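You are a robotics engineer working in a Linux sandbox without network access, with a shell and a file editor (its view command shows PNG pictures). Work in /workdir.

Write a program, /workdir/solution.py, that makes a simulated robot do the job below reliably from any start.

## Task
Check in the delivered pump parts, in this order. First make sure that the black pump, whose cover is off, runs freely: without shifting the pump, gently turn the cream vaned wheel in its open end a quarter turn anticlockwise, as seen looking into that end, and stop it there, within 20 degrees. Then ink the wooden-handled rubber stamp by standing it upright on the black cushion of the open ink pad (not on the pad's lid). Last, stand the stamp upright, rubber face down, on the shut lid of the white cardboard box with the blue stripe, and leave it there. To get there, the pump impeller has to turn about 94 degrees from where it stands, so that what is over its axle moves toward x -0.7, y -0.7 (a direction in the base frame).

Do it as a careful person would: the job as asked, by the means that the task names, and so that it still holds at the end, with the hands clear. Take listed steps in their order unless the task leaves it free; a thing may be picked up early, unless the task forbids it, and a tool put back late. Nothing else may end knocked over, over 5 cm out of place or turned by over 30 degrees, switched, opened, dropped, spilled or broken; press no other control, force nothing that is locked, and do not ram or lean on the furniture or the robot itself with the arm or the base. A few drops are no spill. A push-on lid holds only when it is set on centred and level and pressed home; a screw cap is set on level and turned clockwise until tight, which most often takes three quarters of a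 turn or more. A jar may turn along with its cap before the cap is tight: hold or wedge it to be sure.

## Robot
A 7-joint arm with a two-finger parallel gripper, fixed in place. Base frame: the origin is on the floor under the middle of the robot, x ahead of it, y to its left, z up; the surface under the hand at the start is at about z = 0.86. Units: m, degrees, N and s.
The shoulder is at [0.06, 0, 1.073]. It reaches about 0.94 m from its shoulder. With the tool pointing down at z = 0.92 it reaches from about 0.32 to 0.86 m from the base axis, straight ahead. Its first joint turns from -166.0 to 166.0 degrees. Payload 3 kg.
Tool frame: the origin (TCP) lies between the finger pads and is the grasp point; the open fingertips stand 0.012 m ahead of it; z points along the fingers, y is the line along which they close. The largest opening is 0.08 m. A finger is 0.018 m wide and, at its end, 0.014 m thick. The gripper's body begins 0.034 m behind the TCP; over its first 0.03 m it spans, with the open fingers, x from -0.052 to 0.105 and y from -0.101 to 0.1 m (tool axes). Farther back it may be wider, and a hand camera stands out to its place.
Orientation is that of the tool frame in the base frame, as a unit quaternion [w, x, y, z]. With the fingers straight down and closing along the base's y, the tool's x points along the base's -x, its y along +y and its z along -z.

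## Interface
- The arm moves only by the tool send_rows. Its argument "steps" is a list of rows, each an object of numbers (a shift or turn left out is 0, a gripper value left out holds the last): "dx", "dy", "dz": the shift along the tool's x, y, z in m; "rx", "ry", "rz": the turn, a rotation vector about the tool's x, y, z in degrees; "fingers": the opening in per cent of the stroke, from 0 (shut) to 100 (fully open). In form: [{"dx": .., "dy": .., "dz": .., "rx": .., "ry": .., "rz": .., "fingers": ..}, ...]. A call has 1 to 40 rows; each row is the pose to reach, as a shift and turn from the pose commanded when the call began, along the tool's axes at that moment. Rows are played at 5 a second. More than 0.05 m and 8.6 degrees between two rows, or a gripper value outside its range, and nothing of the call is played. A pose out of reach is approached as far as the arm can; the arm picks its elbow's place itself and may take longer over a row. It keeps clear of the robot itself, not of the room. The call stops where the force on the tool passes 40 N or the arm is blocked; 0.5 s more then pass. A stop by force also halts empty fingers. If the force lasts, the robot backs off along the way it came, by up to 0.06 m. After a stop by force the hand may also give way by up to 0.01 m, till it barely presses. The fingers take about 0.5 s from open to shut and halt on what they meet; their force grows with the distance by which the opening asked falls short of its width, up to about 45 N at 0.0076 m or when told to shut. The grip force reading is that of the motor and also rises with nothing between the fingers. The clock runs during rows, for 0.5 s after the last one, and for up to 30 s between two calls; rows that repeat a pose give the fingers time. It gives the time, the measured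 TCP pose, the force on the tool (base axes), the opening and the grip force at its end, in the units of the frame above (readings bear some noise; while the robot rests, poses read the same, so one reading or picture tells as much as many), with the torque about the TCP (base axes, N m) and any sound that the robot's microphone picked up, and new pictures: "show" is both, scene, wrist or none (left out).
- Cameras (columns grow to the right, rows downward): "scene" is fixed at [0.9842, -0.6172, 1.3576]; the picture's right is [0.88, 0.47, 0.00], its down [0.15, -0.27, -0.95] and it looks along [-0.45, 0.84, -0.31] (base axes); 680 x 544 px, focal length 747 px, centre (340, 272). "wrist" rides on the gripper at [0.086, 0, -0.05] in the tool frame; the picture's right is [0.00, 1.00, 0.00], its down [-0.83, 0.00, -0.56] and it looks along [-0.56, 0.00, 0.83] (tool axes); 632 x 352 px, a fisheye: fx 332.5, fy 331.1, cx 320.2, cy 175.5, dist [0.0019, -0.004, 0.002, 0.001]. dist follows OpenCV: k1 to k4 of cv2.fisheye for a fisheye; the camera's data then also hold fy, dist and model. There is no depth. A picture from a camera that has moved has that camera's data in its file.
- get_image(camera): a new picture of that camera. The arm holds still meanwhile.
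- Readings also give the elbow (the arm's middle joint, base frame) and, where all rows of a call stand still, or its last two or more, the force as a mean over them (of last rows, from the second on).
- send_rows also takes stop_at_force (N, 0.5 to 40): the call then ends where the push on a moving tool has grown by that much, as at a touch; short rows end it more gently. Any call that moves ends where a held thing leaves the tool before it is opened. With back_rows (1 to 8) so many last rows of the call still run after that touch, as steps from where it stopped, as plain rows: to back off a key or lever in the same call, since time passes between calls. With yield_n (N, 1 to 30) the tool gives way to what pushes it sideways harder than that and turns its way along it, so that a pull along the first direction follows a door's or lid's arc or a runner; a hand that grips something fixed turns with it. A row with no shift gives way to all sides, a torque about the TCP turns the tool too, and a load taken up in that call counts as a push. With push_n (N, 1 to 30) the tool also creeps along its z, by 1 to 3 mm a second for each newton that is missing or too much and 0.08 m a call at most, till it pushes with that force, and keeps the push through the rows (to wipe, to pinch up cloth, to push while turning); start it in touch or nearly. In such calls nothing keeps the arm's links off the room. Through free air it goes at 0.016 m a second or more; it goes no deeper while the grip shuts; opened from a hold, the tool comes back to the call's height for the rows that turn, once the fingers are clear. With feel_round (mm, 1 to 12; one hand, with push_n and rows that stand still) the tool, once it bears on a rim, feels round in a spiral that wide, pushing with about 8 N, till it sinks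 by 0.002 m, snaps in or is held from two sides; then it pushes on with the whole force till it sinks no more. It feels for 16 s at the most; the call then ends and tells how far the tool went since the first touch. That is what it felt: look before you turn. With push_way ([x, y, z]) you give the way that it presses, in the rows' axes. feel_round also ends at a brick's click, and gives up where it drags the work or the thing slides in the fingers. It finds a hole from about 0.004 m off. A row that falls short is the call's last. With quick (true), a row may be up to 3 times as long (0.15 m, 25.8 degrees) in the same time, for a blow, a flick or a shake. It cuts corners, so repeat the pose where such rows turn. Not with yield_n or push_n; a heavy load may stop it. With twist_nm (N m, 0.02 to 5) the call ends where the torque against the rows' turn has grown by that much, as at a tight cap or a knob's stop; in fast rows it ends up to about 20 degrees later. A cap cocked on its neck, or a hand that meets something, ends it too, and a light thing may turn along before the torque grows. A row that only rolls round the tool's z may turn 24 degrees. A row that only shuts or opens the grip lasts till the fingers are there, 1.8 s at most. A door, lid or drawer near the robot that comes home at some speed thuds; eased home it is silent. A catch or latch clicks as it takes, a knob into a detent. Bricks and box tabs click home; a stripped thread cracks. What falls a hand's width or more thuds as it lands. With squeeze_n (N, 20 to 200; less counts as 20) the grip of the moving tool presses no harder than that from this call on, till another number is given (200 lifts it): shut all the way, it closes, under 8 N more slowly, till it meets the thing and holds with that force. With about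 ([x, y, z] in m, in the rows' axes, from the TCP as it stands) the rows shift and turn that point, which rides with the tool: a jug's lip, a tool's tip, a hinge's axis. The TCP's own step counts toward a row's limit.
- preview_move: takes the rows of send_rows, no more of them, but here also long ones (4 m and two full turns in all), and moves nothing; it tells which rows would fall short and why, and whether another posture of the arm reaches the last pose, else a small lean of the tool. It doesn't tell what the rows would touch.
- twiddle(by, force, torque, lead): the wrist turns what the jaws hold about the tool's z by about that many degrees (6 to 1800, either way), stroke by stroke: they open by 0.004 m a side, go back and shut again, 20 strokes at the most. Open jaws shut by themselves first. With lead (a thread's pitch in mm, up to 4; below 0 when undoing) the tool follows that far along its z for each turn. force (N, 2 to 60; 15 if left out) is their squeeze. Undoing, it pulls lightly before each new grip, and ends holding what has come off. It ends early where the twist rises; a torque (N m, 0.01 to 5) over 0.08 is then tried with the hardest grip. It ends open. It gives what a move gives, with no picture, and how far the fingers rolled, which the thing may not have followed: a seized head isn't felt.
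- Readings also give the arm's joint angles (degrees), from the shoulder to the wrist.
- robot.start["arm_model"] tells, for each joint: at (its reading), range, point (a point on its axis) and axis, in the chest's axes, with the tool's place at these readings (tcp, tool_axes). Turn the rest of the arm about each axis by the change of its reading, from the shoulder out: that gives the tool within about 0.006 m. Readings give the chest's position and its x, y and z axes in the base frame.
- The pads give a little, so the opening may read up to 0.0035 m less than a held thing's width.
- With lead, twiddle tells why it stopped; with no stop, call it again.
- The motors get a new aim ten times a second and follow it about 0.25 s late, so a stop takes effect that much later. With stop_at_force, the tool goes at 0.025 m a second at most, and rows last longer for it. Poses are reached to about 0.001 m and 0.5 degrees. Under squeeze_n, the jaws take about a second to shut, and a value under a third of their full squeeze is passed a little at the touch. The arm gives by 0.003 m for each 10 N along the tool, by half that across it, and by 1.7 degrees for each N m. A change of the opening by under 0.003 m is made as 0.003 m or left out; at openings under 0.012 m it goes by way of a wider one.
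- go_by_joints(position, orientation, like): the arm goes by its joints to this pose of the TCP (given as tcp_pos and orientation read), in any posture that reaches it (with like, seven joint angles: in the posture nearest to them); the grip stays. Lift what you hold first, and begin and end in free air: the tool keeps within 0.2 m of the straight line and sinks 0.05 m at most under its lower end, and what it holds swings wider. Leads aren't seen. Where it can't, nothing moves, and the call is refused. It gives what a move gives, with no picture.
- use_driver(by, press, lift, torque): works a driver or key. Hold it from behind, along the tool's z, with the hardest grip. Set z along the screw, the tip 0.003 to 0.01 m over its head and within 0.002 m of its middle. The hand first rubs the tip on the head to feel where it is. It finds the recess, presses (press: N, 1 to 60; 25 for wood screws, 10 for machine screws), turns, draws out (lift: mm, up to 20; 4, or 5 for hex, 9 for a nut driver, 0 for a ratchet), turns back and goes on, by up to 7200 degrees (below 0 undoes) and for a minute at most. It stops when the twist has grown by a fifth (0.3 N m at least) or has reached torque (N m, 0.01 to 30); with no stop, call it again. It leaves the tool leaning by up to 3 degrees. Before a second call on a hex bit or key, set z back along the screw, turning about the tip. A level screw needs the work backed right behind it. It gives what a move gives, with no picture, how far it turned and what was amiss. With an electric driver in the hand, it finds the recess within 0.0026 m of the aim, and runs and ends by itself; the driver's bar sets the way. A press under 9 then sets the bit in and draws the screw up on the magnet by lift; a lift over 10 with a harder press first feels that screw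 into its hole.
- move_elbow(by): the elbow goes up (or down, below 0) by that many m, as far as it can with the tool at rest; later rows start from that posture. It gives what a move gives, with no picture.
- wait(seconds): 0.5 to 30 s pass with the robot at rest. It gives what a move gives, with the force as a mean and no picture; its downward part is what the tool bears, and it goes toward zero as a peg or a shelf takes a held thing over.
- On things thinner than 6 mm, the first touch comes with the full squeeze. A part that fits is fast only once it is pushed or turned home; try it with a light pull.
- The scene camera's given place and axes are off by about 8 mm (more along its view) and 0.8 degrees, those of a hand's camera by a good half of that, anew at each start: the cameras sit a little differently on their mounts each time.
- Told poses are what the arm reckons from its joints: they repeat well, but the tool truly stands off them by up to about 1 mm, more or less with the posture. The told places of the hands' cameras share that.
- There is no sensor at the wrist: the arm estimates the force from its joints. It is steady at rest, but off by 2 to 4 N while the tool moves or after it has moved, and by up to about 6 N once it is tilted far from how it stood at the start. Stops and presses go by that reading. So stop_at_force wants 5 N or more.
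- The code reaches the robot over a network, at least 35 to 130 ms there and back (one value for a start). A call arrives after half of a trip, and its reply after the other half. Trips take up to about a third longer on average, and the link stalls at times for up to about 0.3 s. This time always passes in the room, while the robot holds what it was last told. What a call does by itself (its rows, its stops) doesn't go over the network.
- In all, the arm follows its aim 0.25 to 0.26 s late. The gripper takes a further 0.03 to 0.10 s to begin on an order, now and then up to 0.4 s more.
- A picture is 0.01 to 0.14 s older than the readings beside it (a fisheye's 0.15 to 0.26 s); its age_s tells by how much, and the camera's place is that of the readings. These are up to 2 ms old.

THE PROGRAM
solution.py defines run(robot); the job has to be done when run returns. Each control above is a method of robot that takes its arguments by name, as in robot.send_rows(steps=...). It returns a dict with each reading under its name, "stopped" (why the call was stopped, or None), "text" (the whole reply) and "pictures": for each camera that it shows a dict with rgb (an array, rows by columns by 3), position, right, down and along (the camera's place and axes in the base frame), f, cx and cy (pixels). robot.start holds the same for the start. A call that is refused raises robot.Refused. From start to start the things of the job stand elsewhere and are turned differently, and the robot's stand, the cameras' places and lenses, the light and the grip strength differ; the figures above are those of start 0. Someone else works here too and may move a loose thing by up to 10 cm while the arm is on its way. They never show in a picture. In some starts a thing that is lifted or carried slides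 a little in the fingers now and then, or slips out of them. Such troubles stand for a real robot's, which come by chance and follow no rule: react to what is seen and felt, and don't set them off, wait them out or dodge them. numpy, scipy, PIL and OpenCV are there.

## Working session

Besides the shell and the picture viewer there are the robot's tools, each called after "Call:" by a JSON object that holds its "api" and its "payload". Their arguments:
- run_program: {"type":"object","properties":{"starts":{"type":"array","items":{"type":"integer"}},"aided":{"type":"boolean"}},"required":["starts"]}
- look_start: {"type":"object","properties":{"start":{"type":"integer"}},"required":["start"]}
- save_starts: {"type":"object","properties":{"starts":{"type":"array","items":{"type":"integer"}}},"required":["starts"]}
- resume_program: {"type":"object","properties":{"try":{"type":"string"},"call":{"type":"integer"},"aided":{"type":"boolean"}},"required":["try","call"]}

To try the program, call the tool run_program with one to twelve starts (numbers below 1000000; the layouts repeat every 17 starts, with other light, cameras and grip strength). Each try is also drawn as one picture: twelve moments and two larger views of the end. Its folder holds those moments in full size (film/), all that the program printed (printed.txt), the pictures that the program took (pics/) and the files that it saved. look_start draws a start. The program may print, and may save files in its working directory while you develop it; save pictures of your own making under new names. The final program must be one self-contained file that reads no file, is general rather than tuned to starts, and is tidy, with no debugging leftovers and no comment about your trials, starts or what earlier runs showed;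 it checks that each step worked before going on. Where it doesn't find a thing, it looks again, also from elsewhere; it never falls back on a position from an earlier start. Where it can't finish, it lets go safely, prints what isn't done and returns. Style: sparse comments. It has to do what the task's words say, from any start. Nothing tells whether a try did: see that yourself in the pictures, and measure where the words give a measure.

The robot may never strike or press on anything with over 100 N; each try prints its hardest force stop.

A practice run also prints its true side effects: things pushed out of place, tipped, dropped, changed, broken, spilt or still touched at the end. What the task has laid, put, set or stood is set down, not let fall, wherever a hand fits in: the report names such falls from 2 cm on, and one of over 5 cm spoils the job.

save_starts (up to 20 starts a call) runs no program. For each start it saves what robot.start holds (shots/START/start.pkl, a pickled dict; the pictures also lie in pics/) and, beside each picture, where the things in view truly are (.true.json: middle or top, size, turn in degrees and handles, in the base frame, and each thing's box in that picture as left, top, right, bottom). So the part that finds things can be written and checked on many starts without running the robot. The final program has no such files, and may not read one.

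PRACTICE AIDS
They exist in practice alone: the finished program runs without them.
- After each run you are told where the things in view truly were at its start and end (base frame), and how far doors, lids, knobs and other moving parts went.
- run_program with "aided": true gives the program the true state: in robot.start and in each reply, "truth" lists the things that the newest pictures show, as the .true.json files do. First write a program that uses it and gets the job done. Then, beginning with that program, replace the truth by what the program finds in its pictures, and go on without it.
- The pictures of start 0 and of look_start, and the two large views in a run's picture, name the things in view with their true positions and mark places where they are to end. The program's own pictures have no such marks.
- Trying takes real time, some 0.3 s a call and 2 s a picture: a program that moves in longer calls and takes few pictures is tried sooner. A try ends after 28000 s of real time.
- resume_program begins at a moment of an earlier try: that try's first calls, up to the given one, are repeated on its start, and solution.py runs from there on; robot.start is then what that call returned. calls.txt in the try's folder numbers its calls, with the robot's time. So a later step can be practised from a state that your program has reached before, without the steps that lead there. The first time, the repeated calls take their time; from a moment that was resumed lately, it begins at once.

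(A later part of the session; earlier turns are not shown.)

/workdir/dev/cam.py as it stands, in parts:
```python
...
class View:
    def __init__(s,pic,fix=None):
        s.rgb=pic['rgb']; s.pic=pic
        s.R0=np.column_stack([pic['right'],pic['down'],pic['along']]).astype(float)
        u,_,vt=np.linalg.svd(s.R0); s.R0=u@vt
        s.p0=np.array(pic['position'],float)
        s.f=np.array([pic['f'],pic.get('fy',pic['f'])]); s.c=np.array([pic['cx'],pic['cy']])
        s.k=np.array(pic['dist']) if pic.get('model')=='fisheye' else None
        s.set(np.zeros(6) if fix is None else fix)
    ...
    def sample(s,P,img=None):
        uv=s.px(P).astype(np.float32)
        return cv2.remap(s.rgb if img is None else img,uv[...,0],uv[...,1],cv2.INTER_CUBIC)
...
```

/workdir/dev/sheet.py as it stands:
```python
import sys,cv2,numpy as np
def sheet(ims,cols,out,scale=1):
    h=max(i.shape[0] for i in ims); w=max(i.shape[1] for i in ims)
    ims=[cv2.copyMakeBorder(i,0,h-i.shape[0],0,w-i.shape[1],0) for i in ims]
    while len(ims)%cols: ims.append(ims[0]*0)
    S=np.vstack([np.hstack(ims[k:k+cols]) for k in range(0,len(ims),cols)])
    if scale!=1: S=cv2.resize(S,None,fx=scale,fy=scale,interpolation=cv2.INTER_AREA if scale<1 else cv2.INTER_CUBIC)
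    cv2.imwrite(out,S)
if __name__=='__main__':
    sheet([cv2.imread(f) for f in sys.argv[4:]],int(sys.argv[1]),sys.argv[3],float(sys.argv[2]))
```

```bash
cd /workdir/dev; cat > t4.py <<'E'
from cam import *
from sheet import sheet
FX=pickle.load(open('fix.pkl','rb'))
ms=[];ims=[];acc=[];acc2=[]
for d,x in FX.items():
    L=[l for l in pickle.load(open(d+'/log.pkl','rb')) if l['cam']=='wrist']
    for l in L:
        v=View(l['pic']); ms.append(np.r_[l['R'].T@(v.p-l['p']),l['R'].T@v.R[:,2]])
    l=[l for l in L if l['tag']=='wheel'][-1]
    v=View(l['pic'],x)
    y=np.arange(0.03,0.065,0.0001); z=np.arange(0.018,-0.022,-0.0001)
    row=[]
    for s in(-1,1):
        P=np.stack(np.broadcast_arrays(0.0088,s*y[None,:],z[:,None]),-1)
        im=v.sample(l['p']+P@l['R'].T)[...,::-1]; im=(255*(im/255)**0.6).astype(np.uint8)
        acc.append(im.copy())
        for k in range(0,350,50):
            for j in range(30,400,50): cv2.circle(im,(k,j),1,(0,255,0),-1)
        cv2.circle(im,(100,180),3,(0,0,255),-1)
        row.append(im)
    ims.append(np.hstack(row))
m=np.mean(acc,0).astype(np.uint8)
for k in range(0,350,50):
    for j in range(30,400,50): cv2.circle(m,(k,j),1,(0,255,0),-1)
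cv2.circle(m,(100,180),3,(0,0,255),-1)
sheet(ims+[m],3,'../v/a.png',0.9)
print(np.mean(ms,0),np.std(ms,0))
E
python3 t4.py
```

```text
[ 8.62347969e-02  1.30763087e-04 -5.07502912e-02 -5.62389540e-01
  1.58075061e-04  8.26870929e-01] [0.00030561 0.00035769 0.00017847 0.00077005 0.00125663 0.00052414]
```

View /workdir/v/a.png

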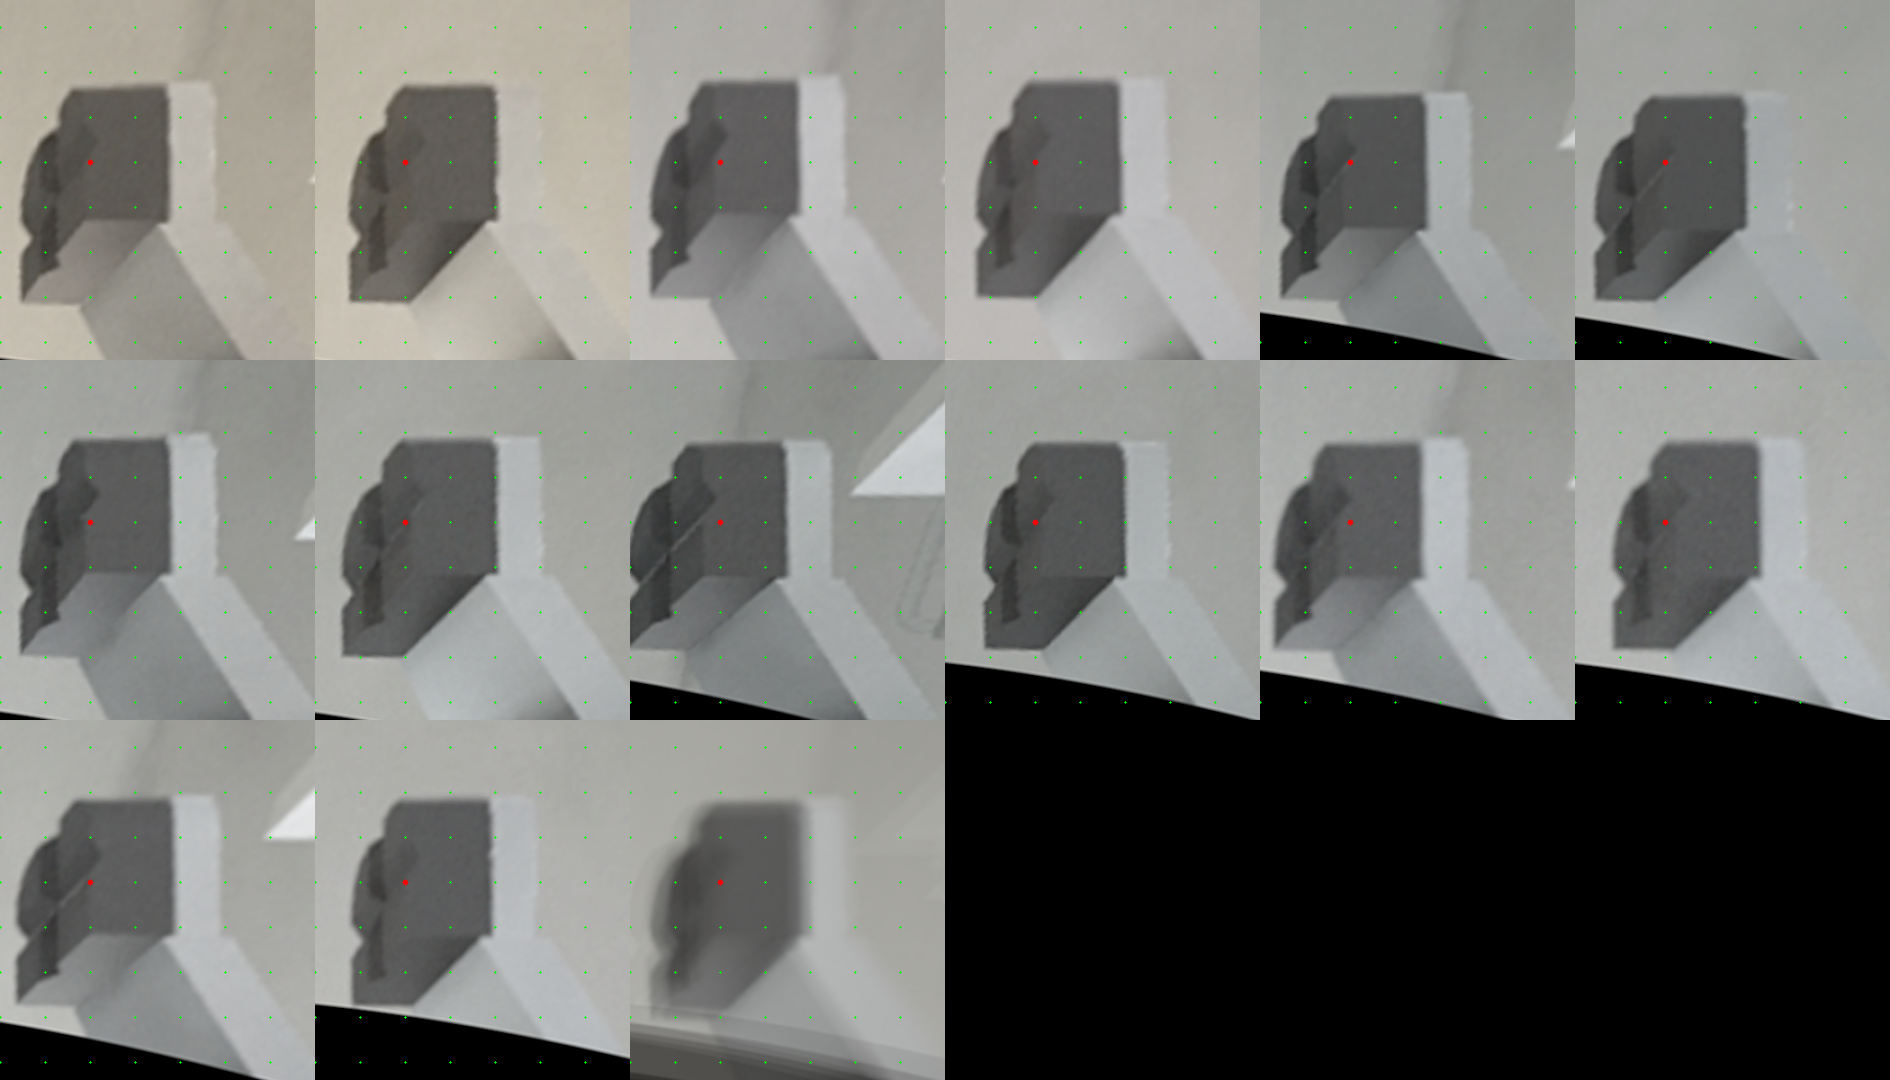

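```bash
cd /workdir/dev; cat > t5.py <<'E'
from cam import *
from sheet import sheet
FX=pickle.load(open('fix.pkl','rb'))
def T(l,n,k=None): return [t for t in l['truth'] if t['name']==n and (k is None or k in t)][0]
def plane(v,O,X,Y,hx,hy,res,gam=1):
    a=np.arange(-hx,hx,res); b=np.arange(hy,-hy,-res)
    im=v.sample(O+a[None,:,None]*X+b[:,None,None]*Y)[...,::-1].copy(); im=(255*(im/255)**gam).astype(np.uint8)
    for i in np.arange(-20,21)*0.01:
        for j in np.arange(-20,21)*0.01: cv2.circle(im,(int(round((i+hx)/res)),int(round((hy-j)/res))),1,(0,255,0),-1)
    cv2.circle(im,(int(round(hx/res)),int(round(hy/res))),3,(0,0,255),-1)
    return im
ims=[]
for d in ('../runs/004_start2','../runs/004_start6'):
    L=pickle.load(open(d+'/log.pkl','rb'))
    l=[l for l in L if l['tag']=='box'][0]; t=T(l,'taper plug box'); a=np.radians(t['yaw']); X=np.array([np.cos(a),np.sin(a),0]); Y=np.cross([0,0,1],X)
    ims.append(plane(View(l['pic'],FX[d]),np.r_[t['centre'][:2],0.915],X,Y,0.075,0.075,0.00025))
    l=[l for l in L if l['tag']=='pad'][0]; t=T(l,'ink pad','top'); a=np.radians(t['yaw']); X=np.array([np.cos(a),np.sin(a),0]); Y=np.cross([0,0,1],X)
    ims.append(plane(View(l['pic'],FX[d]),np.r_[t['top'][:2],0.876]+0.036*Y,X,Y,0.09,0.09,0.0003,0.6))
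s=pickle.load(open('../shots/14/start.pkl','rb')); v=View(s['pictures']['scene']); O=np.array([0.487,0.415,0.9]); X=v.R[:,0]
ims.insert(2,plane(v,O,X,np.array([0,0,1.]),0.06,0.06,0.0002))
L=pickle.load(open('../runs/004_start6/log.pkl','rb')); l=[l for l in L if l['tag']=='lift'][-1]; t=T(l,'rubber stamp'); a=np.radians(t['yaw']); X=np.array([np.cos(a),np.sin(a),0]); Y=np.cross([0,0,1],X)
ims.append(plane(View(l['pic'],FX['../runs/004_start6']),np.array(t['centre']),X,Y,0.06,0.06,0.0002))
sheet(ims,3,'../v/a.png')
E
python3 t5.py
```

```text
(no output)
```

View /workdir/v/a.png

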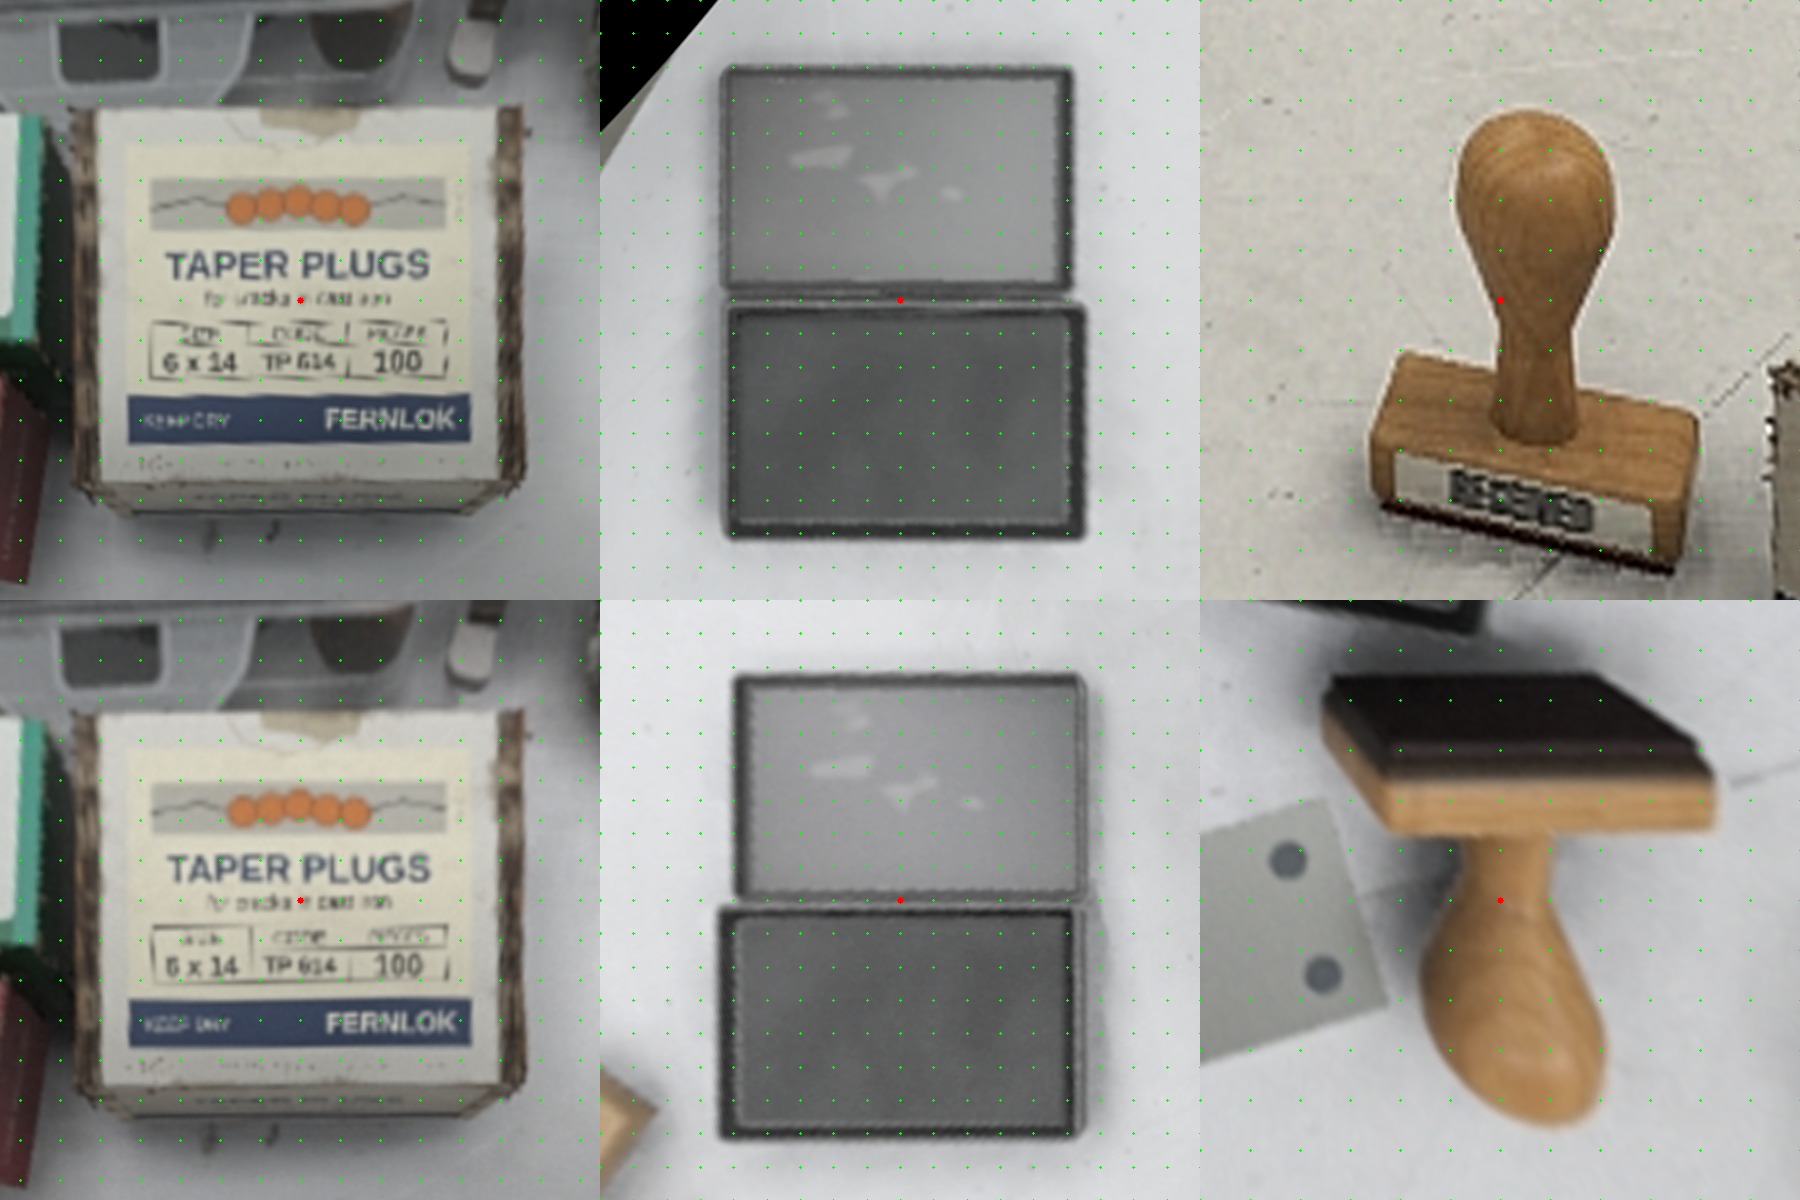

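```bash
cd /workdir/dev; cat > p1.py <<'E'
"""Turn the pump's impeller a quarter turn, ink the rubber stamp and stand it on the box."""
from functools import cached_property
from typing import NamedTuple

import cv2
import numpy as np
from scipy.optimize import least_squares, minimize
from scipy.spatial.transform import Rotation

UP = np.array([0.0, 0.0, 1.0])
BENCH = 0.86
REACH = (0.25, 0.92)

# The hand camera's nominal mount in the tool frame (columns: right, down, along).
CAMERA_AT = np.array([0.0862, 0.0, -0.0508])
CAMERA_AXES = np.array([[0.0, -0.8269, -0.5624], [1.0, 0.0, 0.0], [0.0, -0.5624, 0.8269]])

AXLE_HEIGHT = 0.058
WHEEL_RADIUS = 0.0265
VANE_HEIGHT = 0.0085
VANE_PITCH = 60.0

CUSHION_HEIGHT = 0.014
CUSHION_OFFSET = np.array([0.0, -0.036, 0.0])
PAD_HALF = np.array([0.0535, 0.0705])
BOX_HEIGHT = 0.055
BOX_HALF = np.array([0.056, 0.0465])

# The stamp's frame has its origin in the middle of the rubber face and x along the block.
STAMP_HALF = np.array([0.031, 0.016])
STAMP_MIDDLE = np.array([0.0, 0.0, 0.035])
KNOB = np.array([0.0, 0.0, 0.0625])


class Pose(NamedTuple):
    p: np.ndarray
    R: np.ndarray

    def place(self, points):
        return self.p + np.asarray(points) @ self.R.T

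    def local(self, points):
        return (np.asarray(points) - self.p) @ self.R

    @property
    def yaw(self):
        return bearing(self.R[:, 0])


def unit(v):
    return v / (np.linalg.norm(v, axis=-1, keepdims=True) + 1e-12)


def bearing(v):
    return float(np.degrees(np.arctan2(v[1], v[0])))


def heading(degrees):
    return np.array([np.cos(np.radians(degrees)), np.sin(np.radians(degrees)), 0.0])


def turn(degrees):
    return Rotation.from_rotvec(degrees, degrees=True).as_matrix()


def level(x, y, z, yaw):
    return Pose(np.array([x, y, z]), turn(yaw * UP))


def wrap(angle, period=360.0):
    return (angle + period / 2) % period - period / 2


def ramp(value, low, high):
    return np.clip((value - low) / (high - low), 0, 1)


def tilt_of(R):
    return float(np.degrees(np.arccos(np.clip(R[2, 2], -1, 1))))


def in_reach(points):
    radius = np.linalg.norm(points[..., :2], axis=-1)
    return (radius > REACH[0]) & (radius < REACH[1])


# ---------------------------------------------------------------- pictures

class Mount:
    """How the hand camera truly sits: a shift (m) and a turn (degrees) in its own told axes."""

    def __init__(self):
        self.error = np.zeros(6)

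    def correct(self, told, error=None):
        error = self.error if error is None else error
        return Pose(told.place(error[:3]), told.R @ turn(error[3:]))


class View:
    """One picture of the hand camera, with its geometry and colour maps."""

    def __init__(self, picture, opening, mount):
        u, _, vt = np.linalg.svd(np.column_stack([picture[k] for k in ("right", "down", "along")]))
        self.told = Pose(np.asarray(picture["position"], float), u @ vt)
        self.focal = np.array([picture["f"], picture["fy"]])
        self.centre = np.array([picture["cx"], picture["cy"]])
        self.bend = np.r_[np.asarray(picture["dist"], float)[::-1], 1.0]
        self.opening, self.mount = opening, mount
        self.refresh()
        rgb = cv2.GaussianBlur(np.asarray(picture["rgb"], np.float32), (0, 0), 0.7)
        light = rgb.mean(axis=2)
        low, high = np.percentile(light, [70, 95])
        self.rgb = rgb / np.median(rgb[(light >= low) & (light <= high)], axis=0)
        self.grey = self.rgb.mean(axis=2)

    def refresh(self):
        self.camera = self.mount.correct(self.told)

    def lens(self, q):
        side = np.hypot(q[..., 0], q[..., 1]) + 1e-12
        angle = np.arctan2(side, q[..., 2])
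        return q[..., :2] * (angle * np.polyval(self.bend, angle ** 2) / side)[..., None] * self.focal + self.centre

    def pixels(self, points):
        return self.lens(self.camera.local(points))

    def tool_pixels(self, points, error=None):
        return self.lens(self.mount.correct(Pose(CAMERA_AT, CAMERA_AXES), error).local(points))

    def hit(self, pixels, z):
        """Where the pixels' rays meet the level z."""
        m = (np.asarray(pixels, float) - self.centre) / self.focal
        bent = np.linalg.norm(m, axis=-1, keepdims=True)
        angle = bent / np.polyval(self.bend, bent ** 2)
        ray = np.concatenate([unit(m) * np.sin(angle), np.cos(angle)], axis=-1) @ self.camera.R.T
        return self.camera.p + ray * (z - self.camera.p[2]) / np.minimum(ray[..., 2:], -1e-3)

    @staticmethod
    def read(image, pixels):
        flat = pixels.reshape(-1, 2).astype(np.float32)
        grid = np.pad(flat, ((0, -len(flat) % 1024), (0, 0))).reshape(-1, 1024, 2)
        values = cv2.remap(image, grid, None, cv2.INTER_LINEAR)
        return values.reshape(-1)[:len(flat)].reshape(pixels.shape[:-1])

    @cached_property
    def warmth(self):
        return (self.rgb[..., 0] - self.rgb[..., 2]) / (3 * self.grey + 0.08)

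    @cached_property
    def wood(self):
        red, green, blue = np.moveaxis(self.rgb, 2, 0)
        hue = (green - blue) / np.maximum(red - blue, 0.02)
        return (ramp(self.warmth, 0.09, 0.19) * ramp(hue, 0.15, 0.28) * ramp(hue, 0.80, 0.68)).astype(np.float32)

    @cached_property
    def clear(self):
        """1 where the fingers do not hide the room."""
        mask = np.ones(self.grey.shape, np.float32)
        for side in (-1, 1):
            corners = [(x, side * (self.opening / 2 + y), z) for x in (-0.011, 0.011)
                       for y, z in ((-0.001, 0.012), (0.015, 0.012), (-0.001, -0.008), (0.028, -0.022), (0.01, -0.03))]
            cv2.fillConvexPoly(mask, cv2.convexHull(self.tool_pixels(np.array(corners)).astype(np.int32)), 0)
        return mask

    def clear_of(self, stamp):
        """As clear, but also 0 where the stamp hides the room."""
        mask = self.clear.copy()
        if stamp is not None:
            for outline, _ in stamp_outlines(self, stamp):
                cv2.fillConvexPoly(mask, cv2.convexHull(outline.astype(np.int32)), 0)
        return cv2.erode(mask, np.ones((7, 7), np.uint8))


def fit_edges(pairs, views, masks, guess, spread, reaches):
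    """Fit parameters so that pairs(x, view), the pixels (dark side, light side), straddle edges.

    Returns the parameters and, for each view, the share of visible points that lie on an edge.
    """
    x = guess = np.asarray(guess, float)

    def gaps(x, marks):
        return [((np.mean(pairs(x, view), axis=0) - spot) * normal).sum(axis=1)[found]
                for view, (spot, normal, found, _) in zip(views, marks)]

    for reach in reaches:
        marks = []
        offsets = np.arange(-reach - 1, reach + 1.1, 0.5)
        for view, mask in zip(views, masks):
            dark, light = pairs(x, view)
            middle, normal = (dark + light) / 2, unit(light - dark)
            line = middle[:, None] + offsets[:, None] * normal[:, None]
            profile = view.read(view.grey, line)
            slope = profile[:, 2:] - profile[:, :-2]
            rows, k = np.arange(len(slope)), slope[:, 1:-1].argmax(axis=1) + 1
            before, peak, after = slope[rows, k - 1], slope[rows, k], slope[rows, k + 1]
            shift = np.clip((after - before) / (4 * peak - 2 * before - 2 * after + 1e-9), -0.5, 0.5)
            seen = view.read(mask, line).min(axis=1) > 0.99
            found = seen & (peak > 0.015 + 0.08 * profile[rows, k + 1])
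            marks.append((middle + (offsets[k + 1] + shift / 2)[:, None] * normal, normal, found, seen))
        x = least_squares(lambda x: np.concatenate(gaps(x, marks) + [(x - guess) / spread]), x,
                          loss="cauchy", f_scale=max(0.6, reach / 4), x_scale=spread, max_nfev=20).x
    return x, [np.sum(np.abs(gap) < 1.2) / max(mark[3].sum(), 0.3 * len(mark[3]))
               for gap, mark in zip(gaps(x, marks), marks)]


def calibrate(mount, views):
    """Find the camera's true mount from the outlines of the open finger pads; True if they fit."""
    pad_edges = [((0.0088, 0.0088, -0.0045), (0.0088, 0.0088, 0.0070), (0, 1, 0), 10),
                 ((0.0088, 0.0000, 0.0090), (0.0088, 0.0072, 0.0090), (0, 0, 1), 8),
                 ((-0.0088, 0.0008, -0.0059), (-0.0088, 0.0008, -0.0024), (0, -1, 0), 3),
                 ((-0.0088, 0.0020, -0.0066), (-0.0088, 0.0060, -0.0066), (0, 0, -1), 3)]
    points = np.vstack([np.linspace(a, b, n) for a, b, _, n in pad_edges]) + [0, 0.04, 0]
    outward = np.vstack([np.tile(way, (n, 1)) for _, _, way, n in pad_edges]) * 0.0009
    sides = np.array([np.vstack([half, half * [1, -1, 1]]) for half in (points - outward, points + outward)])

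    steps = np.arange(-0.016, 0.0161, 0.001)
    shifts = np.stack(np.meshgrid(steps, steps, steps[::2]), axis=-1).reshape(-1, 1, 1, 3)
    pixels = views[0].lens(Pose(CAMERA_AT, CAMERA_AXES).local(sides) - shifts)
    score = 0
    for view in views:
        dark, light = np.moveaxis(view.read(view.grey, pixels), 1, 0)
        inside = view.read(np.ones_like(view.grey), pixels).min(axis=1) > 0.99
        score += (inside * np.clip((light - dark) / (light + dark + 0.05), -0.1, 0.3)).sum(axis=1)
    guess = np.r_[shifts[np.argmax(score)].ravel(), 0, 0, 0]
    error, shares = fit_edges(lambda x, view: view.tool_pixels(sides, x), views,
                              [np.ones_like(view.grey) for view in views],
                              guess, np.array([0.005] * 3 + [0.1, 0.1, 0.5]), (4, 2))
    if max(shares) < 0.7:
        return False
    mount.error = error
    for view in views:
        view.refresh()
    return True


# ---------------------------------------------------------------- the impeller

def wheel_pose(x, y, z, facing):
    """The wheel's frame: origin in the middle of its disc, x to the viewer's right, y up, z along the axle."""
    return Pose(np.array([x, y, z]), np.column_stack([heading(facing + 90), UP, heading(facing)]))


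def ring(radius, depth, degrees):
    a = np.radians(degrees)
    return np.stack(np.broadcast_arrays(radius * np.cos(a), radius * np.sin(a), depth), axis=-1)


def spot_wheel(view):
    """The rough pose of a light disc within the black mouth of the pump, or None."""
    shade = np.log(view.grey + 0.05)
    blobs = cv2.GaussianBlur(shade, (0, 0), 4) - cv2.GaussianBlur(shade, (0, 0), 22)
    rows, columns = np.nonzero((blobs > 0.15)[::3, ::3] & (view.clear > 0)[::3, ::3])
    centres = view.hit(3 * np.column_stack([columns, rows]), BENCH + AXLE_HEIGHT)
    centres = centres[in_reach(centres)]
    if not len(centres):
        return None
    around = np.arange(0, 360, 20)
    disc = np.vstack([ring(0.011, 0.002, around[::2]), ring(0.021, 0.002, around)])
    mouth = np.vstack([ring(0.034, -0.002, around), ring(0.040, -0.002, around), ring(0.044, -0.03, around[2:8])])
    best = (0.0, None)
    for facing in range(0, 360, 15):
        at = centres[unit(view.camera.p - centres) @ heading(facing) > 0.35]
        if len(at):
            axes = wheel_pose(0, 0, 0, facing).R
            inner, outer = (view.pixels(at[:, None] + points @ axes.T) for points in (disc, mouth))
            light = np.percentile(view.read(view.grey, inner), 20, axis=1)
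            around_it = np.where(view.read(view.clear, outer) > 0.99, view.read(view.grey, outer), 0.6)
            dark = np.minimum(around_it, 0.6).mean(axis=1)
            score = (np.minimum(light, 0.6) - dark) / (np.minimum(light, 0.6) + dark)
            if score.max() > best[0]:
                best = (score.max(), wheel_pose(*at[score.argmax()], facing))
    DBG['spot']=best[0]
    return best[1] if best[0] > 0.15 else None


def fit_wheel(views, wheel, spread, reaches):
    """Refine the wheel's pose on the rim of its disc; None if any view does not bear it out."""
    around = np.arange(0, 360, 5)
    outward = ring(1.0, 0.0, around)

    def pairs(x, view):
        pose = wheel_pose(*x[:4])
        # Where the rim's own side is in sight, its rear edge makes the outline.
        rear = outward @ wheel.local(view.camera.p) > WHEEL_RADIUS
        rim = x[4] * outward - np.outer(rear, [0, 0, DBG.get('th',0.002)])
        return view.pixels(pose.place([rim + 0.001 * outward, rim - 0.001 * outward]))

    x, shares = fit_edges(pairs, views, [view.clear for view in views], [*wheel.p, bearing(wheel.R[:, 2]), WHEEL_RADIUS],
                          np.array([spread, spread, spread / 4, spread * 700, 0.0001]), reaches)
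    DBG['wheel']=(x[4],np.round(shares,2))
    return wheel_pose(*x[:4]) if min(shares) > 0.45 else None


def vane_phase(view, wheel):
    """The angle of the vanes, anticlockwise from the right and within one pitch; None if unclear."""
    phases = np.arange(0, VANE_PITCH, 0.5)
    angles = (phases[:, None] + np.arange(0, 360, VANE_PITCH))[..., None]
    crest = ring(np.linspace(0.009, 0.023, 10), DBG.get('vh',VANE_HEIGHT), angles)
    across = ring(0.002, 0.0, angles + 90)
    pixels = view.pixels(wheel.place([crest - across, crest, crest + across]))
    left, top, right = view.read(view.grey, pixels)
    seen = view.read(view.clear, pixels).min(axis=0) > 0.99
    ridge = np.clip((2 * top - left - right - 0.5 * np.abs(left - right)) / (2 * top + 0.02), -0.1, 0.2)
    score = (ridge * seen).sum(axis=(1, 2)) / np.maximum(seen.sum(axis=(1, 2)), 20)
    DBG['ridge']=(round(float(score.max()),3),round(float(np.roll(score,-score.argmax())[24:-24].max()),3))
    return phases[score.argmax()] if score.max() > 0.04 else None


# ---------------------------------------------------------------- the ink pad and the box

# Prints seen from above: rectangles (x0, x1, y0, y1) with their (lightness, warmth), later ones on top.
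PAD_PRINT = [((-0.066, 0.066, -0.083, 0.083), (0.90, 0)),
             ((-0.054, 0.054, -0.071, 0.071), (0.15, 0)),
             ((-0.048, 0.048, -0.065, -0.007), (0.18, 0)),
             ((-0.049, 0.049, 0.006, 0.066), (0.35, 0))]
BOX_PRINT = [((-0.055, 0.055, -0.044, 0.046), (0.50, 0.10)),
             ((-0.050, 0.050, -0.044, 0.046), (0.90, 0.02)),
             ((-0.043, 0.043, -0.024, 0.039), (0.95, 0.05)),
             ((-0.037, 0.037, -0.020, -0.005), (0.80, 0.05)),
             ((-0.033, 0.033, 0.005, 0.012), (0.62, 0.00)),
             ((-0.037, 0.037, 0.017, 0.030), (0.80, 0.03)),
             ((-0.018, 0.018, 0.019, 0.027), (0.65, 0.28)),
             ((-0.043, 0.043, -0.0355, -0.0235), (0.36, -0.16)),
             ((0.006, 0.039, -0.032, -0.027), (0.60, -0.04))]


def match_print(view, mask, patches, middle, span, cell, yaws):
    """Masked correlation of a flat print with the picture; the best (score, pose) for each yaw."""
    steps = np.arange(-span, span + cell / 2, cell)
    ground = middle + np.stack(np.broadcast_arrays(steps[None, :], steps[:, None], 0.0), axis=-1)
    pixels = view.pixels(ground)
    seen = (view.read(mask, pixels) > 0.99).astype(np.float32)
    blur = max(0.1, 0.4 * cell * view.focal[0] / max(view.camera.p[2] - middle[2], 0.1))
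    layers = [seen * view.read(cv2.GaussianBlur(image, (0, 0), blur), pixels)
              for image in (np.minimum(view.grey, 1.1), 2 * view.warmth)]
    energy = layers[0] ** 2 + layers[1] ** 2
    half = int(np.ceil(np.hypot(patches[0][0][1], patches[0][0][3]) / cell)) + 1
    fine = (np.arange(3 * (2 * half + 1)) - 3 * half - 1) * cell / 3
    grid = np.stack(np.broadcast_arrays(fine[None, :], fine[:, None], 0.0), axis=-1)

    def slide(image, kernel):
        return cv2.filter2D(image, -1, kernel, borderType=cv2.BORDER_CONSTANT)

    results = []
    for yaw in yaws:
        x, y, _ = np.moveaxis(grid @ turn(yaw * UP), -1, 0)
        paint = np.zeros(x.shape + (3,), np.float32)
        for (x0, x1, y0, y1), (lightness, warmth) in patches:
            paint[(x > x0) & (x < x1) & (y > y0) & (y < y1)] = (1, lightness, 2 * warmth)
        cover, *inks = cv2.split(cv2.resize(paint, (2 * half + 1,) * 2, interpolation=cv2.INTER_AREA))
        count = slide(seen, cover) + 1e-3
        cross, spread = 0, slide(energy, cover)
        own = slide(seen, (inks[0] ** 2 + inks[1] ** 2) / (cover + 1e-6))
        for layer, ink in zip(layers, inks):
            layer_sum, ink_sum = slide(layer, cover), slide(seen, ink)
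            cross += slide(layer, ink) - layer_sum * ink_sum / count
            spread -= layer_sum ** 2 / count
            own -= ink_sum ** 2 / count
        floor = 0.01 * count
        score = cross / np.sqrt(np.maximum(spread, floor) * np.maximum(own, floor))
        score *= ramp(count / cover.sum(), 0.2, 0.45) * in_reach(ground)
        best = np.unravel_index(score.argmax(), score.shape)
        results.append((float(score[best]), level(*ground[best], yaw)))
    return sorted(results, key=lambda result: -result[0])


def search_print(view, mask, patches, z):
    """The distinct best places of a print anywhere in the picture."""
    middle = view.hit(view.centre, z)
    span = min(0.6, 1.6 * (view.camera.p[2] - z))
    places = []
    for _, pose in match_print(view, mask, patches, middle, span, 0.005, range(0, 360, 10)):
        if all(np.linalg.norm(pose.p - other.p) > 0.03 or abs(wrap(pose.yaw - other.yaw)) > 45 for other in places):
            places.append(pose)
    return places[:4]


def fit_box(view, box, stamp=None):
    """The box's lid, if it is at about that pose; else None."""
    score, box = match_print(view, view.clear_of(stamp), BOX_PRINT, box.p, 0.088, 0.002,
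                             box.yaw + np.arange(-8, 9, 2))[0]
    DBG.setdefault('box',[]).append(round(score,2))
    return box if score > 0.62 else None


def spot_box(view, stamp=None):
    places = search_print(view, view.clear_of(stamp), BOX_PRINT, BENCH + BOX_HEIGHT)
    return next(filter(None, (fit_box(view, place, stamp) for place in places)), None)


def fit_pad(view, pad, stamp=None):
    """The ink pad, if it is at about that pose; else None. Its origin is under the hinge, the lid toward +y."""
    eye = pad.local(view.camera.p)
    along = np.linspace(0.1, 0.9, 12)[:, None]
    points, outward = [], []
    for end, height in ((-1, 0.016), (1, DBG.get('lh',0.008))):
        sides = [((-1, 0), (-1, end), (-1, 0)), ((1, 0), (1, end), (1, 0)), ((-1, end), (1, end), (0, end))]
        for a, b, normal in sides:
            line = (a + along * np.subtract(b, a)) * PAD_HALF
            wall_in_sight = (eye[:2] - line[0]) @ normal > 0
            points.append(np.column_stack([line, np.full(len(line), 0.0 if wall_in_sight else height)]))
            outward.append(np.tile((*normal, 0), (len(line), 1)) * 0.001)
    points, outward = np.vstack(points), np.vstack(outward)
    x, shares = fit_edges(lambda x, v: v.pixels(level(x[0], x[1], BENCH, x[2]).place([points - outward, points + outward])),
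                          [view], [view.clear_of(stamp)], [*pad.p[:2], pad.yaw], np.array([0.01, 0.01, 5.0]), (12, 6, 3))
    DBG.setdefault('pad',[]).append(round(shares[0],2))
    return level(x[0], x[1], BENCH, x[2]) if shares[0] > 0.6 else None


def cushion_contrast(view, pad, stamp=None):
    """How much darker the half taken for the cushion is than the lid (log ratio); 0 if either is hidden."""
    x, y = np.meshgrid(np.linspace(-0.04, 0.04, 20), np.linspace(0.016, 0.056, 10))
    mask, shades = view.clear_of(stamp), []
    for end, height in ((-1, CUSHION_HEIGHT), (1, 0.002)):
        pixels = view.pixels(pad.place(np.stack([x, end * y, np.full(x.shape, height)], axis=-1)))
        seen = (view.read(mask, pixels) > 0.99) & (view.read(view.wood, pixels) < 0.2)
        if seen.mean() < 0.3:
            return 0.0
        shades.append(np.median(view.read(view.grey, pixels)[seen]))
    return float(np.log(shades[1] / shades[0]))


def spot_pad(view, stamp=None):
    mask = view.clear_of(stamp) * (view.wood < 0.3)
    for place in search_print(view, mask, PAD_PRINT, BENCH + 0.007):
        pad = fit_pad(view, level(*place.p[:2], BENCH, place.yaw), stamp)
        if pad is not None and cushion_contrast(view, pad, stamp) > 0.1:
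            return pad
    return None


# ---------------------------------------------------------------- the stamp

HANDLE = np.array([(0.0625, 0.0155), (0.054, 0.0128), (0.035, 0.0072), (0.024, 0.0076)])  # balls: height, radius
BLOCK = np.array([(0.0, 0.0292, 0.0142), (0.005, 0.0305, 0.0155), (0.0195, 0.0305, 0.0155)])  # height, half sizes
CIRCLE = ring(1.0, 0.0, np.arange(0, 360, 20))[:, :2]
SQUARE = np.array([(1, -1), (1, 1), (-1, 1), (-1, -1)])


def stamp_outlines(view, stamp):
    """The stamp's convex parts in the picture, back to front, as (pixels, "wood" | "side" | "rubber")."""
    eye = stamp.local(view.camera.p)
    balls = np.outer(HANDLE[:, 0], UP)
    sight = unit(balls - eye)
    across = unit(np.cross(sight, [0.31, 0.17, 0.93]))
    circles = balls[:, None] + HANDLE[:, 1, None, None] * (CIRCLE @ np.stack([across, np.cross(sight, across)], axis=1))
    corners = np.array([np.column_stack([SQUARE * half, np.full(4, z)]) for z, *half in BLOCK])
    circles, (face, low, high) = view.pixels(stamp.place(circles)), view.pixels(stamp.place(corners))
    handle = [(np.vstack(circles[:3]), "wood"), (np.vstack(circles[2:]), "wood")]
    block, rubber = [(np.vstack([low, high]), "side")], [(np.vstack([face, low]), "rubber")]
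    if eye[2] > BLOCK[2, 0]:
        return rubber + block + [(high, "wood")] + handle
    return handle + block + rubber


def stamp_score(view, stamp):
    """About 1 where the stamp's outline covers wood and has none around it. A side may bear a label."""
    outlines = stamp_outlines(view, stamp)
    corners = np.vstack([outline for outline, _ in outlines])
    margin = max(3, int(0.1 * np.ptp(corners, axis=0).max()))
    low = np.maximum(corners.min(axis=0).astype(int) - margin, 0)
    high = np.minimum(corners.max(axis=0).astype(int) + margin, view.grey.shape[::-1])
    if np.any(high - low < 4):
        return 0.0
    window = np.s_[low[1]:high[1], low[0]:high[0]]
    clear, wood = view.clear[window], view.wood[window]
    zoom = 2 if max(wood.shape) > 90 else 4
    paint = np.zeros((zoom * wood.shape[0], zoom * wood.shape[1], 3), np.uint8)
    for outline, kind in outlines:
        hull = cv2.convexHull(np.round(16 * (zoom * (outline - low + 0.5) - 0.5)).astype(np.int32))
        cv2.fillConvexPoly(paint, hull, {"wood": (255, 255, 0), "side": (255, 80, 0), "rubber": (0, 0, 255)}[kind], shift=4)
    maybe, surely, rubber = cv2.split(cv2.resize(paint, wood.shape[::-1], interpolation=cv2.INTER_AREA) / np.float32(255))
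    near = cv2.dilate(maybe + rubber, np.ones((2 * margin - 1,) * 2, np.uint8))
    agree = np.sum(clear * np.minimum(wood, maybe))
    differ = np.sum(clear * (np.maximum(surely - wood, 0) + near * np.maximum(wood - maybe, 0)
                             + rubber * ramp(view.grey[window], 0.4, 0.7)))
    hidden = 1 - np.sum(clear * maybe) / (cv2.contourArea(cv2.convexHull(corners.astype(np.float32))) + 1)
    return float(agree / (agree + differ + 1) * ramp(hidden, 0.85, 0.6))


def fit_stamp(views, stamp, motions, pivot=STAMP_MIDDLE):
    """Refine the stamp's pose. Each motion is a step (shift in m, turn in degrees) that it is free to make."""
    motions, centre = np.asarray(motions, float), stamp.place(pivot)

    def moved(x):
        step = x @ motions
        R = turn(step[3:]) @ stamp.R
        return Pose(centre + step[:3] - R @ pivot, R)

    x = np.zeros(len(motions))
    for size in (1.0, 0.3):
        fit = minimize(lambda x: -np.mean([stamp_score(view, moved(x)) for view in views]), x, method="Nelder-Mead",
                       options={"initial_simplex": x + size * np.vstack([np.zeros(len(x)), np.eye(len(x))]),
                                "xatol": 0.04, "fatol": 0.001, "maxfev": 70 * len(x)})
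        x = fit.x
    return -fit.fun, moved(x)


FREE = np.diag([0.004, 0.004, 0.004, 8.0, 8.0, 8.0])
SLIDING = FREE[[0, 1, 5]]

# The ways it can rest: on its rubber, on a long side, on an end; each with the height of its middle.
RESTS = [(np.eye(3), 0.035), (turn([90, 0, 0]), 0.016), (turn([0, 109, 0]), 0.0245)]


def spot_stamp(view, ground, near=None):
    """The best (score, pose) of a stamp at rest anywhere in the picture; ground(point) gives the level there."""
    solid = cv2.morphologyEx(((view.wood * view.clear) > 0.5).astype(np.uint8), cv2.MORPH_CLOSE, np.ones((3, 3), np.uint8))
    _, _, stats, centres = cv2.connectedComponentsWithStats(solid)
    guesses = []
    for area, centre in zip(stats[1:, cv2.CC_STAT_AREA], centres[1:]):
        rough = view.hit(centre, BENCH + 0.03)
        size = area * (np.linalg.norm(rough - view.camera.p) / view.focal[0]) ** 2
        if not (in_reach(rough) and 0.0005 < size < 0.007) or (near is not None and np.linalg.norm((rough - near)[:2]) > 0.15):
            continue
        for floor in {ground(rough), ground(view.hit(centre, BENCH + BOX_HEIGHT + 0.03))}:
            for R, height in RESTS:
                middle = view.hit(centre, floor + height)
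                poses = [Pose(middle - turn(yaw * UP) @ R @ STAMP_MIDDLE, turn(yaw * UP) @ R) for yaw in range(0, 360, 20)]
                guesses.append(max(((stamp_score(view, pose), pose) for pose in poses), key=lambda guess: guess[0]))
    guesses.sort(key=lambda guess: -guess[0])
    fits = [fit_stamp([view], pose, SLIDING) for _, pose in guesses[:5]]
    DBG['stamp']=[(round(f[0],2),round(tilt_of(f[1].R))) for f in fits]
    return max(fits, key=lambda fit: fit[0], default=(0.0, None))
DBG={}
E
cat > h.py <<'E'
import pickle,glob,json,time,sys
from p1 import *
from sheet import sheet
def T(l,n,k=None):
    r=[t for t in l['truth'] if t['name']==n and (k is None or k in t)]
    return r[0] if r else None
def load(d):
    L=[l for l in pickle.load(open(d+'/log.pkl','rb')) if l['cam']=='wrist']
    m=Mount()
    V=[View(l['pic'],l['width'],m) for l in L]
    return L,V,m
def shot(i):
    s=pickle.load(open(f'../shots/{i}/start.pkl','rb'))
    tr=json.load(open(f'../shots/{i}/pics/000_wrist.true.json'))['things']
    tr2=json.load(open(f'../shots/{i}/pics/000_scene.true.json'))['things']
    m=Mount(); return dict(truth=tr+tr2,wt=tr),View(s['pictures']['wrist'],0.08,m),m
np.set_printoptions(precision=2,suppress=True,linewidth=200)
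E
cat > t6.py <<'E'
from h import *
FX=pickle.load(open('fix.pkl','rb'))
D=[]
for d,x in FX.items():
    L,V,m=load(d); t=time.time()
    ok=calibrate(m,[v for l,v in zip(L,V) if l['tag']=='wheel'])
    e=m.error.copy()
    xb=np.r_[x[:3],np.degrees(x[3:])]
    P=np.array([0,0,0.005]); nom=Pose(CAMERA_AT,CAMERA_AXES)
    a=m.correct(nom,e); b=m.correct(nom,xb)
    dd=(a.place(b.local(P))-P)*1e3; D.append(dd)
    ok2=calibrate(m,[v for l,v in zip(L,V) if l['tag']=='survey'][:1])
    print(d,ok,e*[1e3,1e3,1e3,1,1,1],xb*[1e3,1e3,1e3,1,1,1],dd,ok2,(m.error-e)*[1e3,1e3,1e3,1,1,1],round(time.time()-t,1))
print(np.mean(D,0),np.std(D,0))
E=[]
for i in range(37):
    l,v,m=shot(i); ok=calibrate(m,[v]); 
    if ok: E.append(m.error*[1e3,1e3,1e3,1,1,1])
print(len(E),np.mean(E,0),np.std(E,0),np.abs(E).max(0))
E
python3 t6.py
```

```text
../runs/003_start14 True [-0.4   1.37 -6.28 -0.02 -0.    0.39] [ 0.39  1.01 -7.93 -0.08 -0.19  0.49] [-1.15 -0.39  1.28] True [-0.    0.04 -0.09  0.01  0.    0.05] 1.1
../runs/004_start0 True [ 1.16  2.33 -6.92 -0.01  0.   -0.02] [ 1.14  1.54 -7.4  -0.32  0.1  -0.15] [-0.59 -0.23  0.43] True [-0.    0.03  0.01  0.01 -0.    0.01] 1.3
../runs/004_start2 True [-1.14  0.62  2.53 -0.02  0.    0.07] [-0.93  0.84  1.35 -0.32  0.06  0.09] [-0.2  -0.29  1.55] True [ 0.01  0.03  0.    0.02 -0.    0.05] 1.8
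../runs/004_start3 True [-1.49  4.69 -0.15 -0.01  0.   -0.11] [-0.75  3.89 -1.16 -0.17 -0.09 -0.12] [-1.08 -0.6   0.61] True [ 0.02 -0.07 -0.12  0.01 -0.    0.04] 1.1
../runs/004_start4 True [ 5.75 -4.49  6.56 -4.47  0.01 -0.03] [ 6.37  1.69  3.55 -0.19  0.19 -0.1 ] [-0.36 -0.95 -0.37] True [ 0.52  6.98 -3.3   4.46 -0.01  0.47] 1.3
../runs/004_start5 True [ 1.16 -0.99 -0.85 -0.02  0.   -0.1 ] [ 1.1  -1.6  -1.76 -0.32  0.28 -0.3 ] [-0.71 -0.55  0.88] True [ 0.08  0.07 -0.04  0.02 -0.    0.07] 1.6
../runs/004_start6 True [ 6.39 -1.19  1.26 -0.01 -0.01 -0.29] [ 6.05 -2.12 -0.08 -0.38  0.37 -0.48] [-1.13 -0.43  1.14] True [0.   0.   0.08 0.01 0.01 0.01] 1.2
[-0.74 -0.49  0.79] [0.36 0.22 0.59]
30 [ 0.34  0.84 -0.11 -0.   -0.   -0.02] [3.01 2.18 5.39 0.   0.   0.27] [ 6.46  5.13 12.71  0.01  0.    0.59]
```

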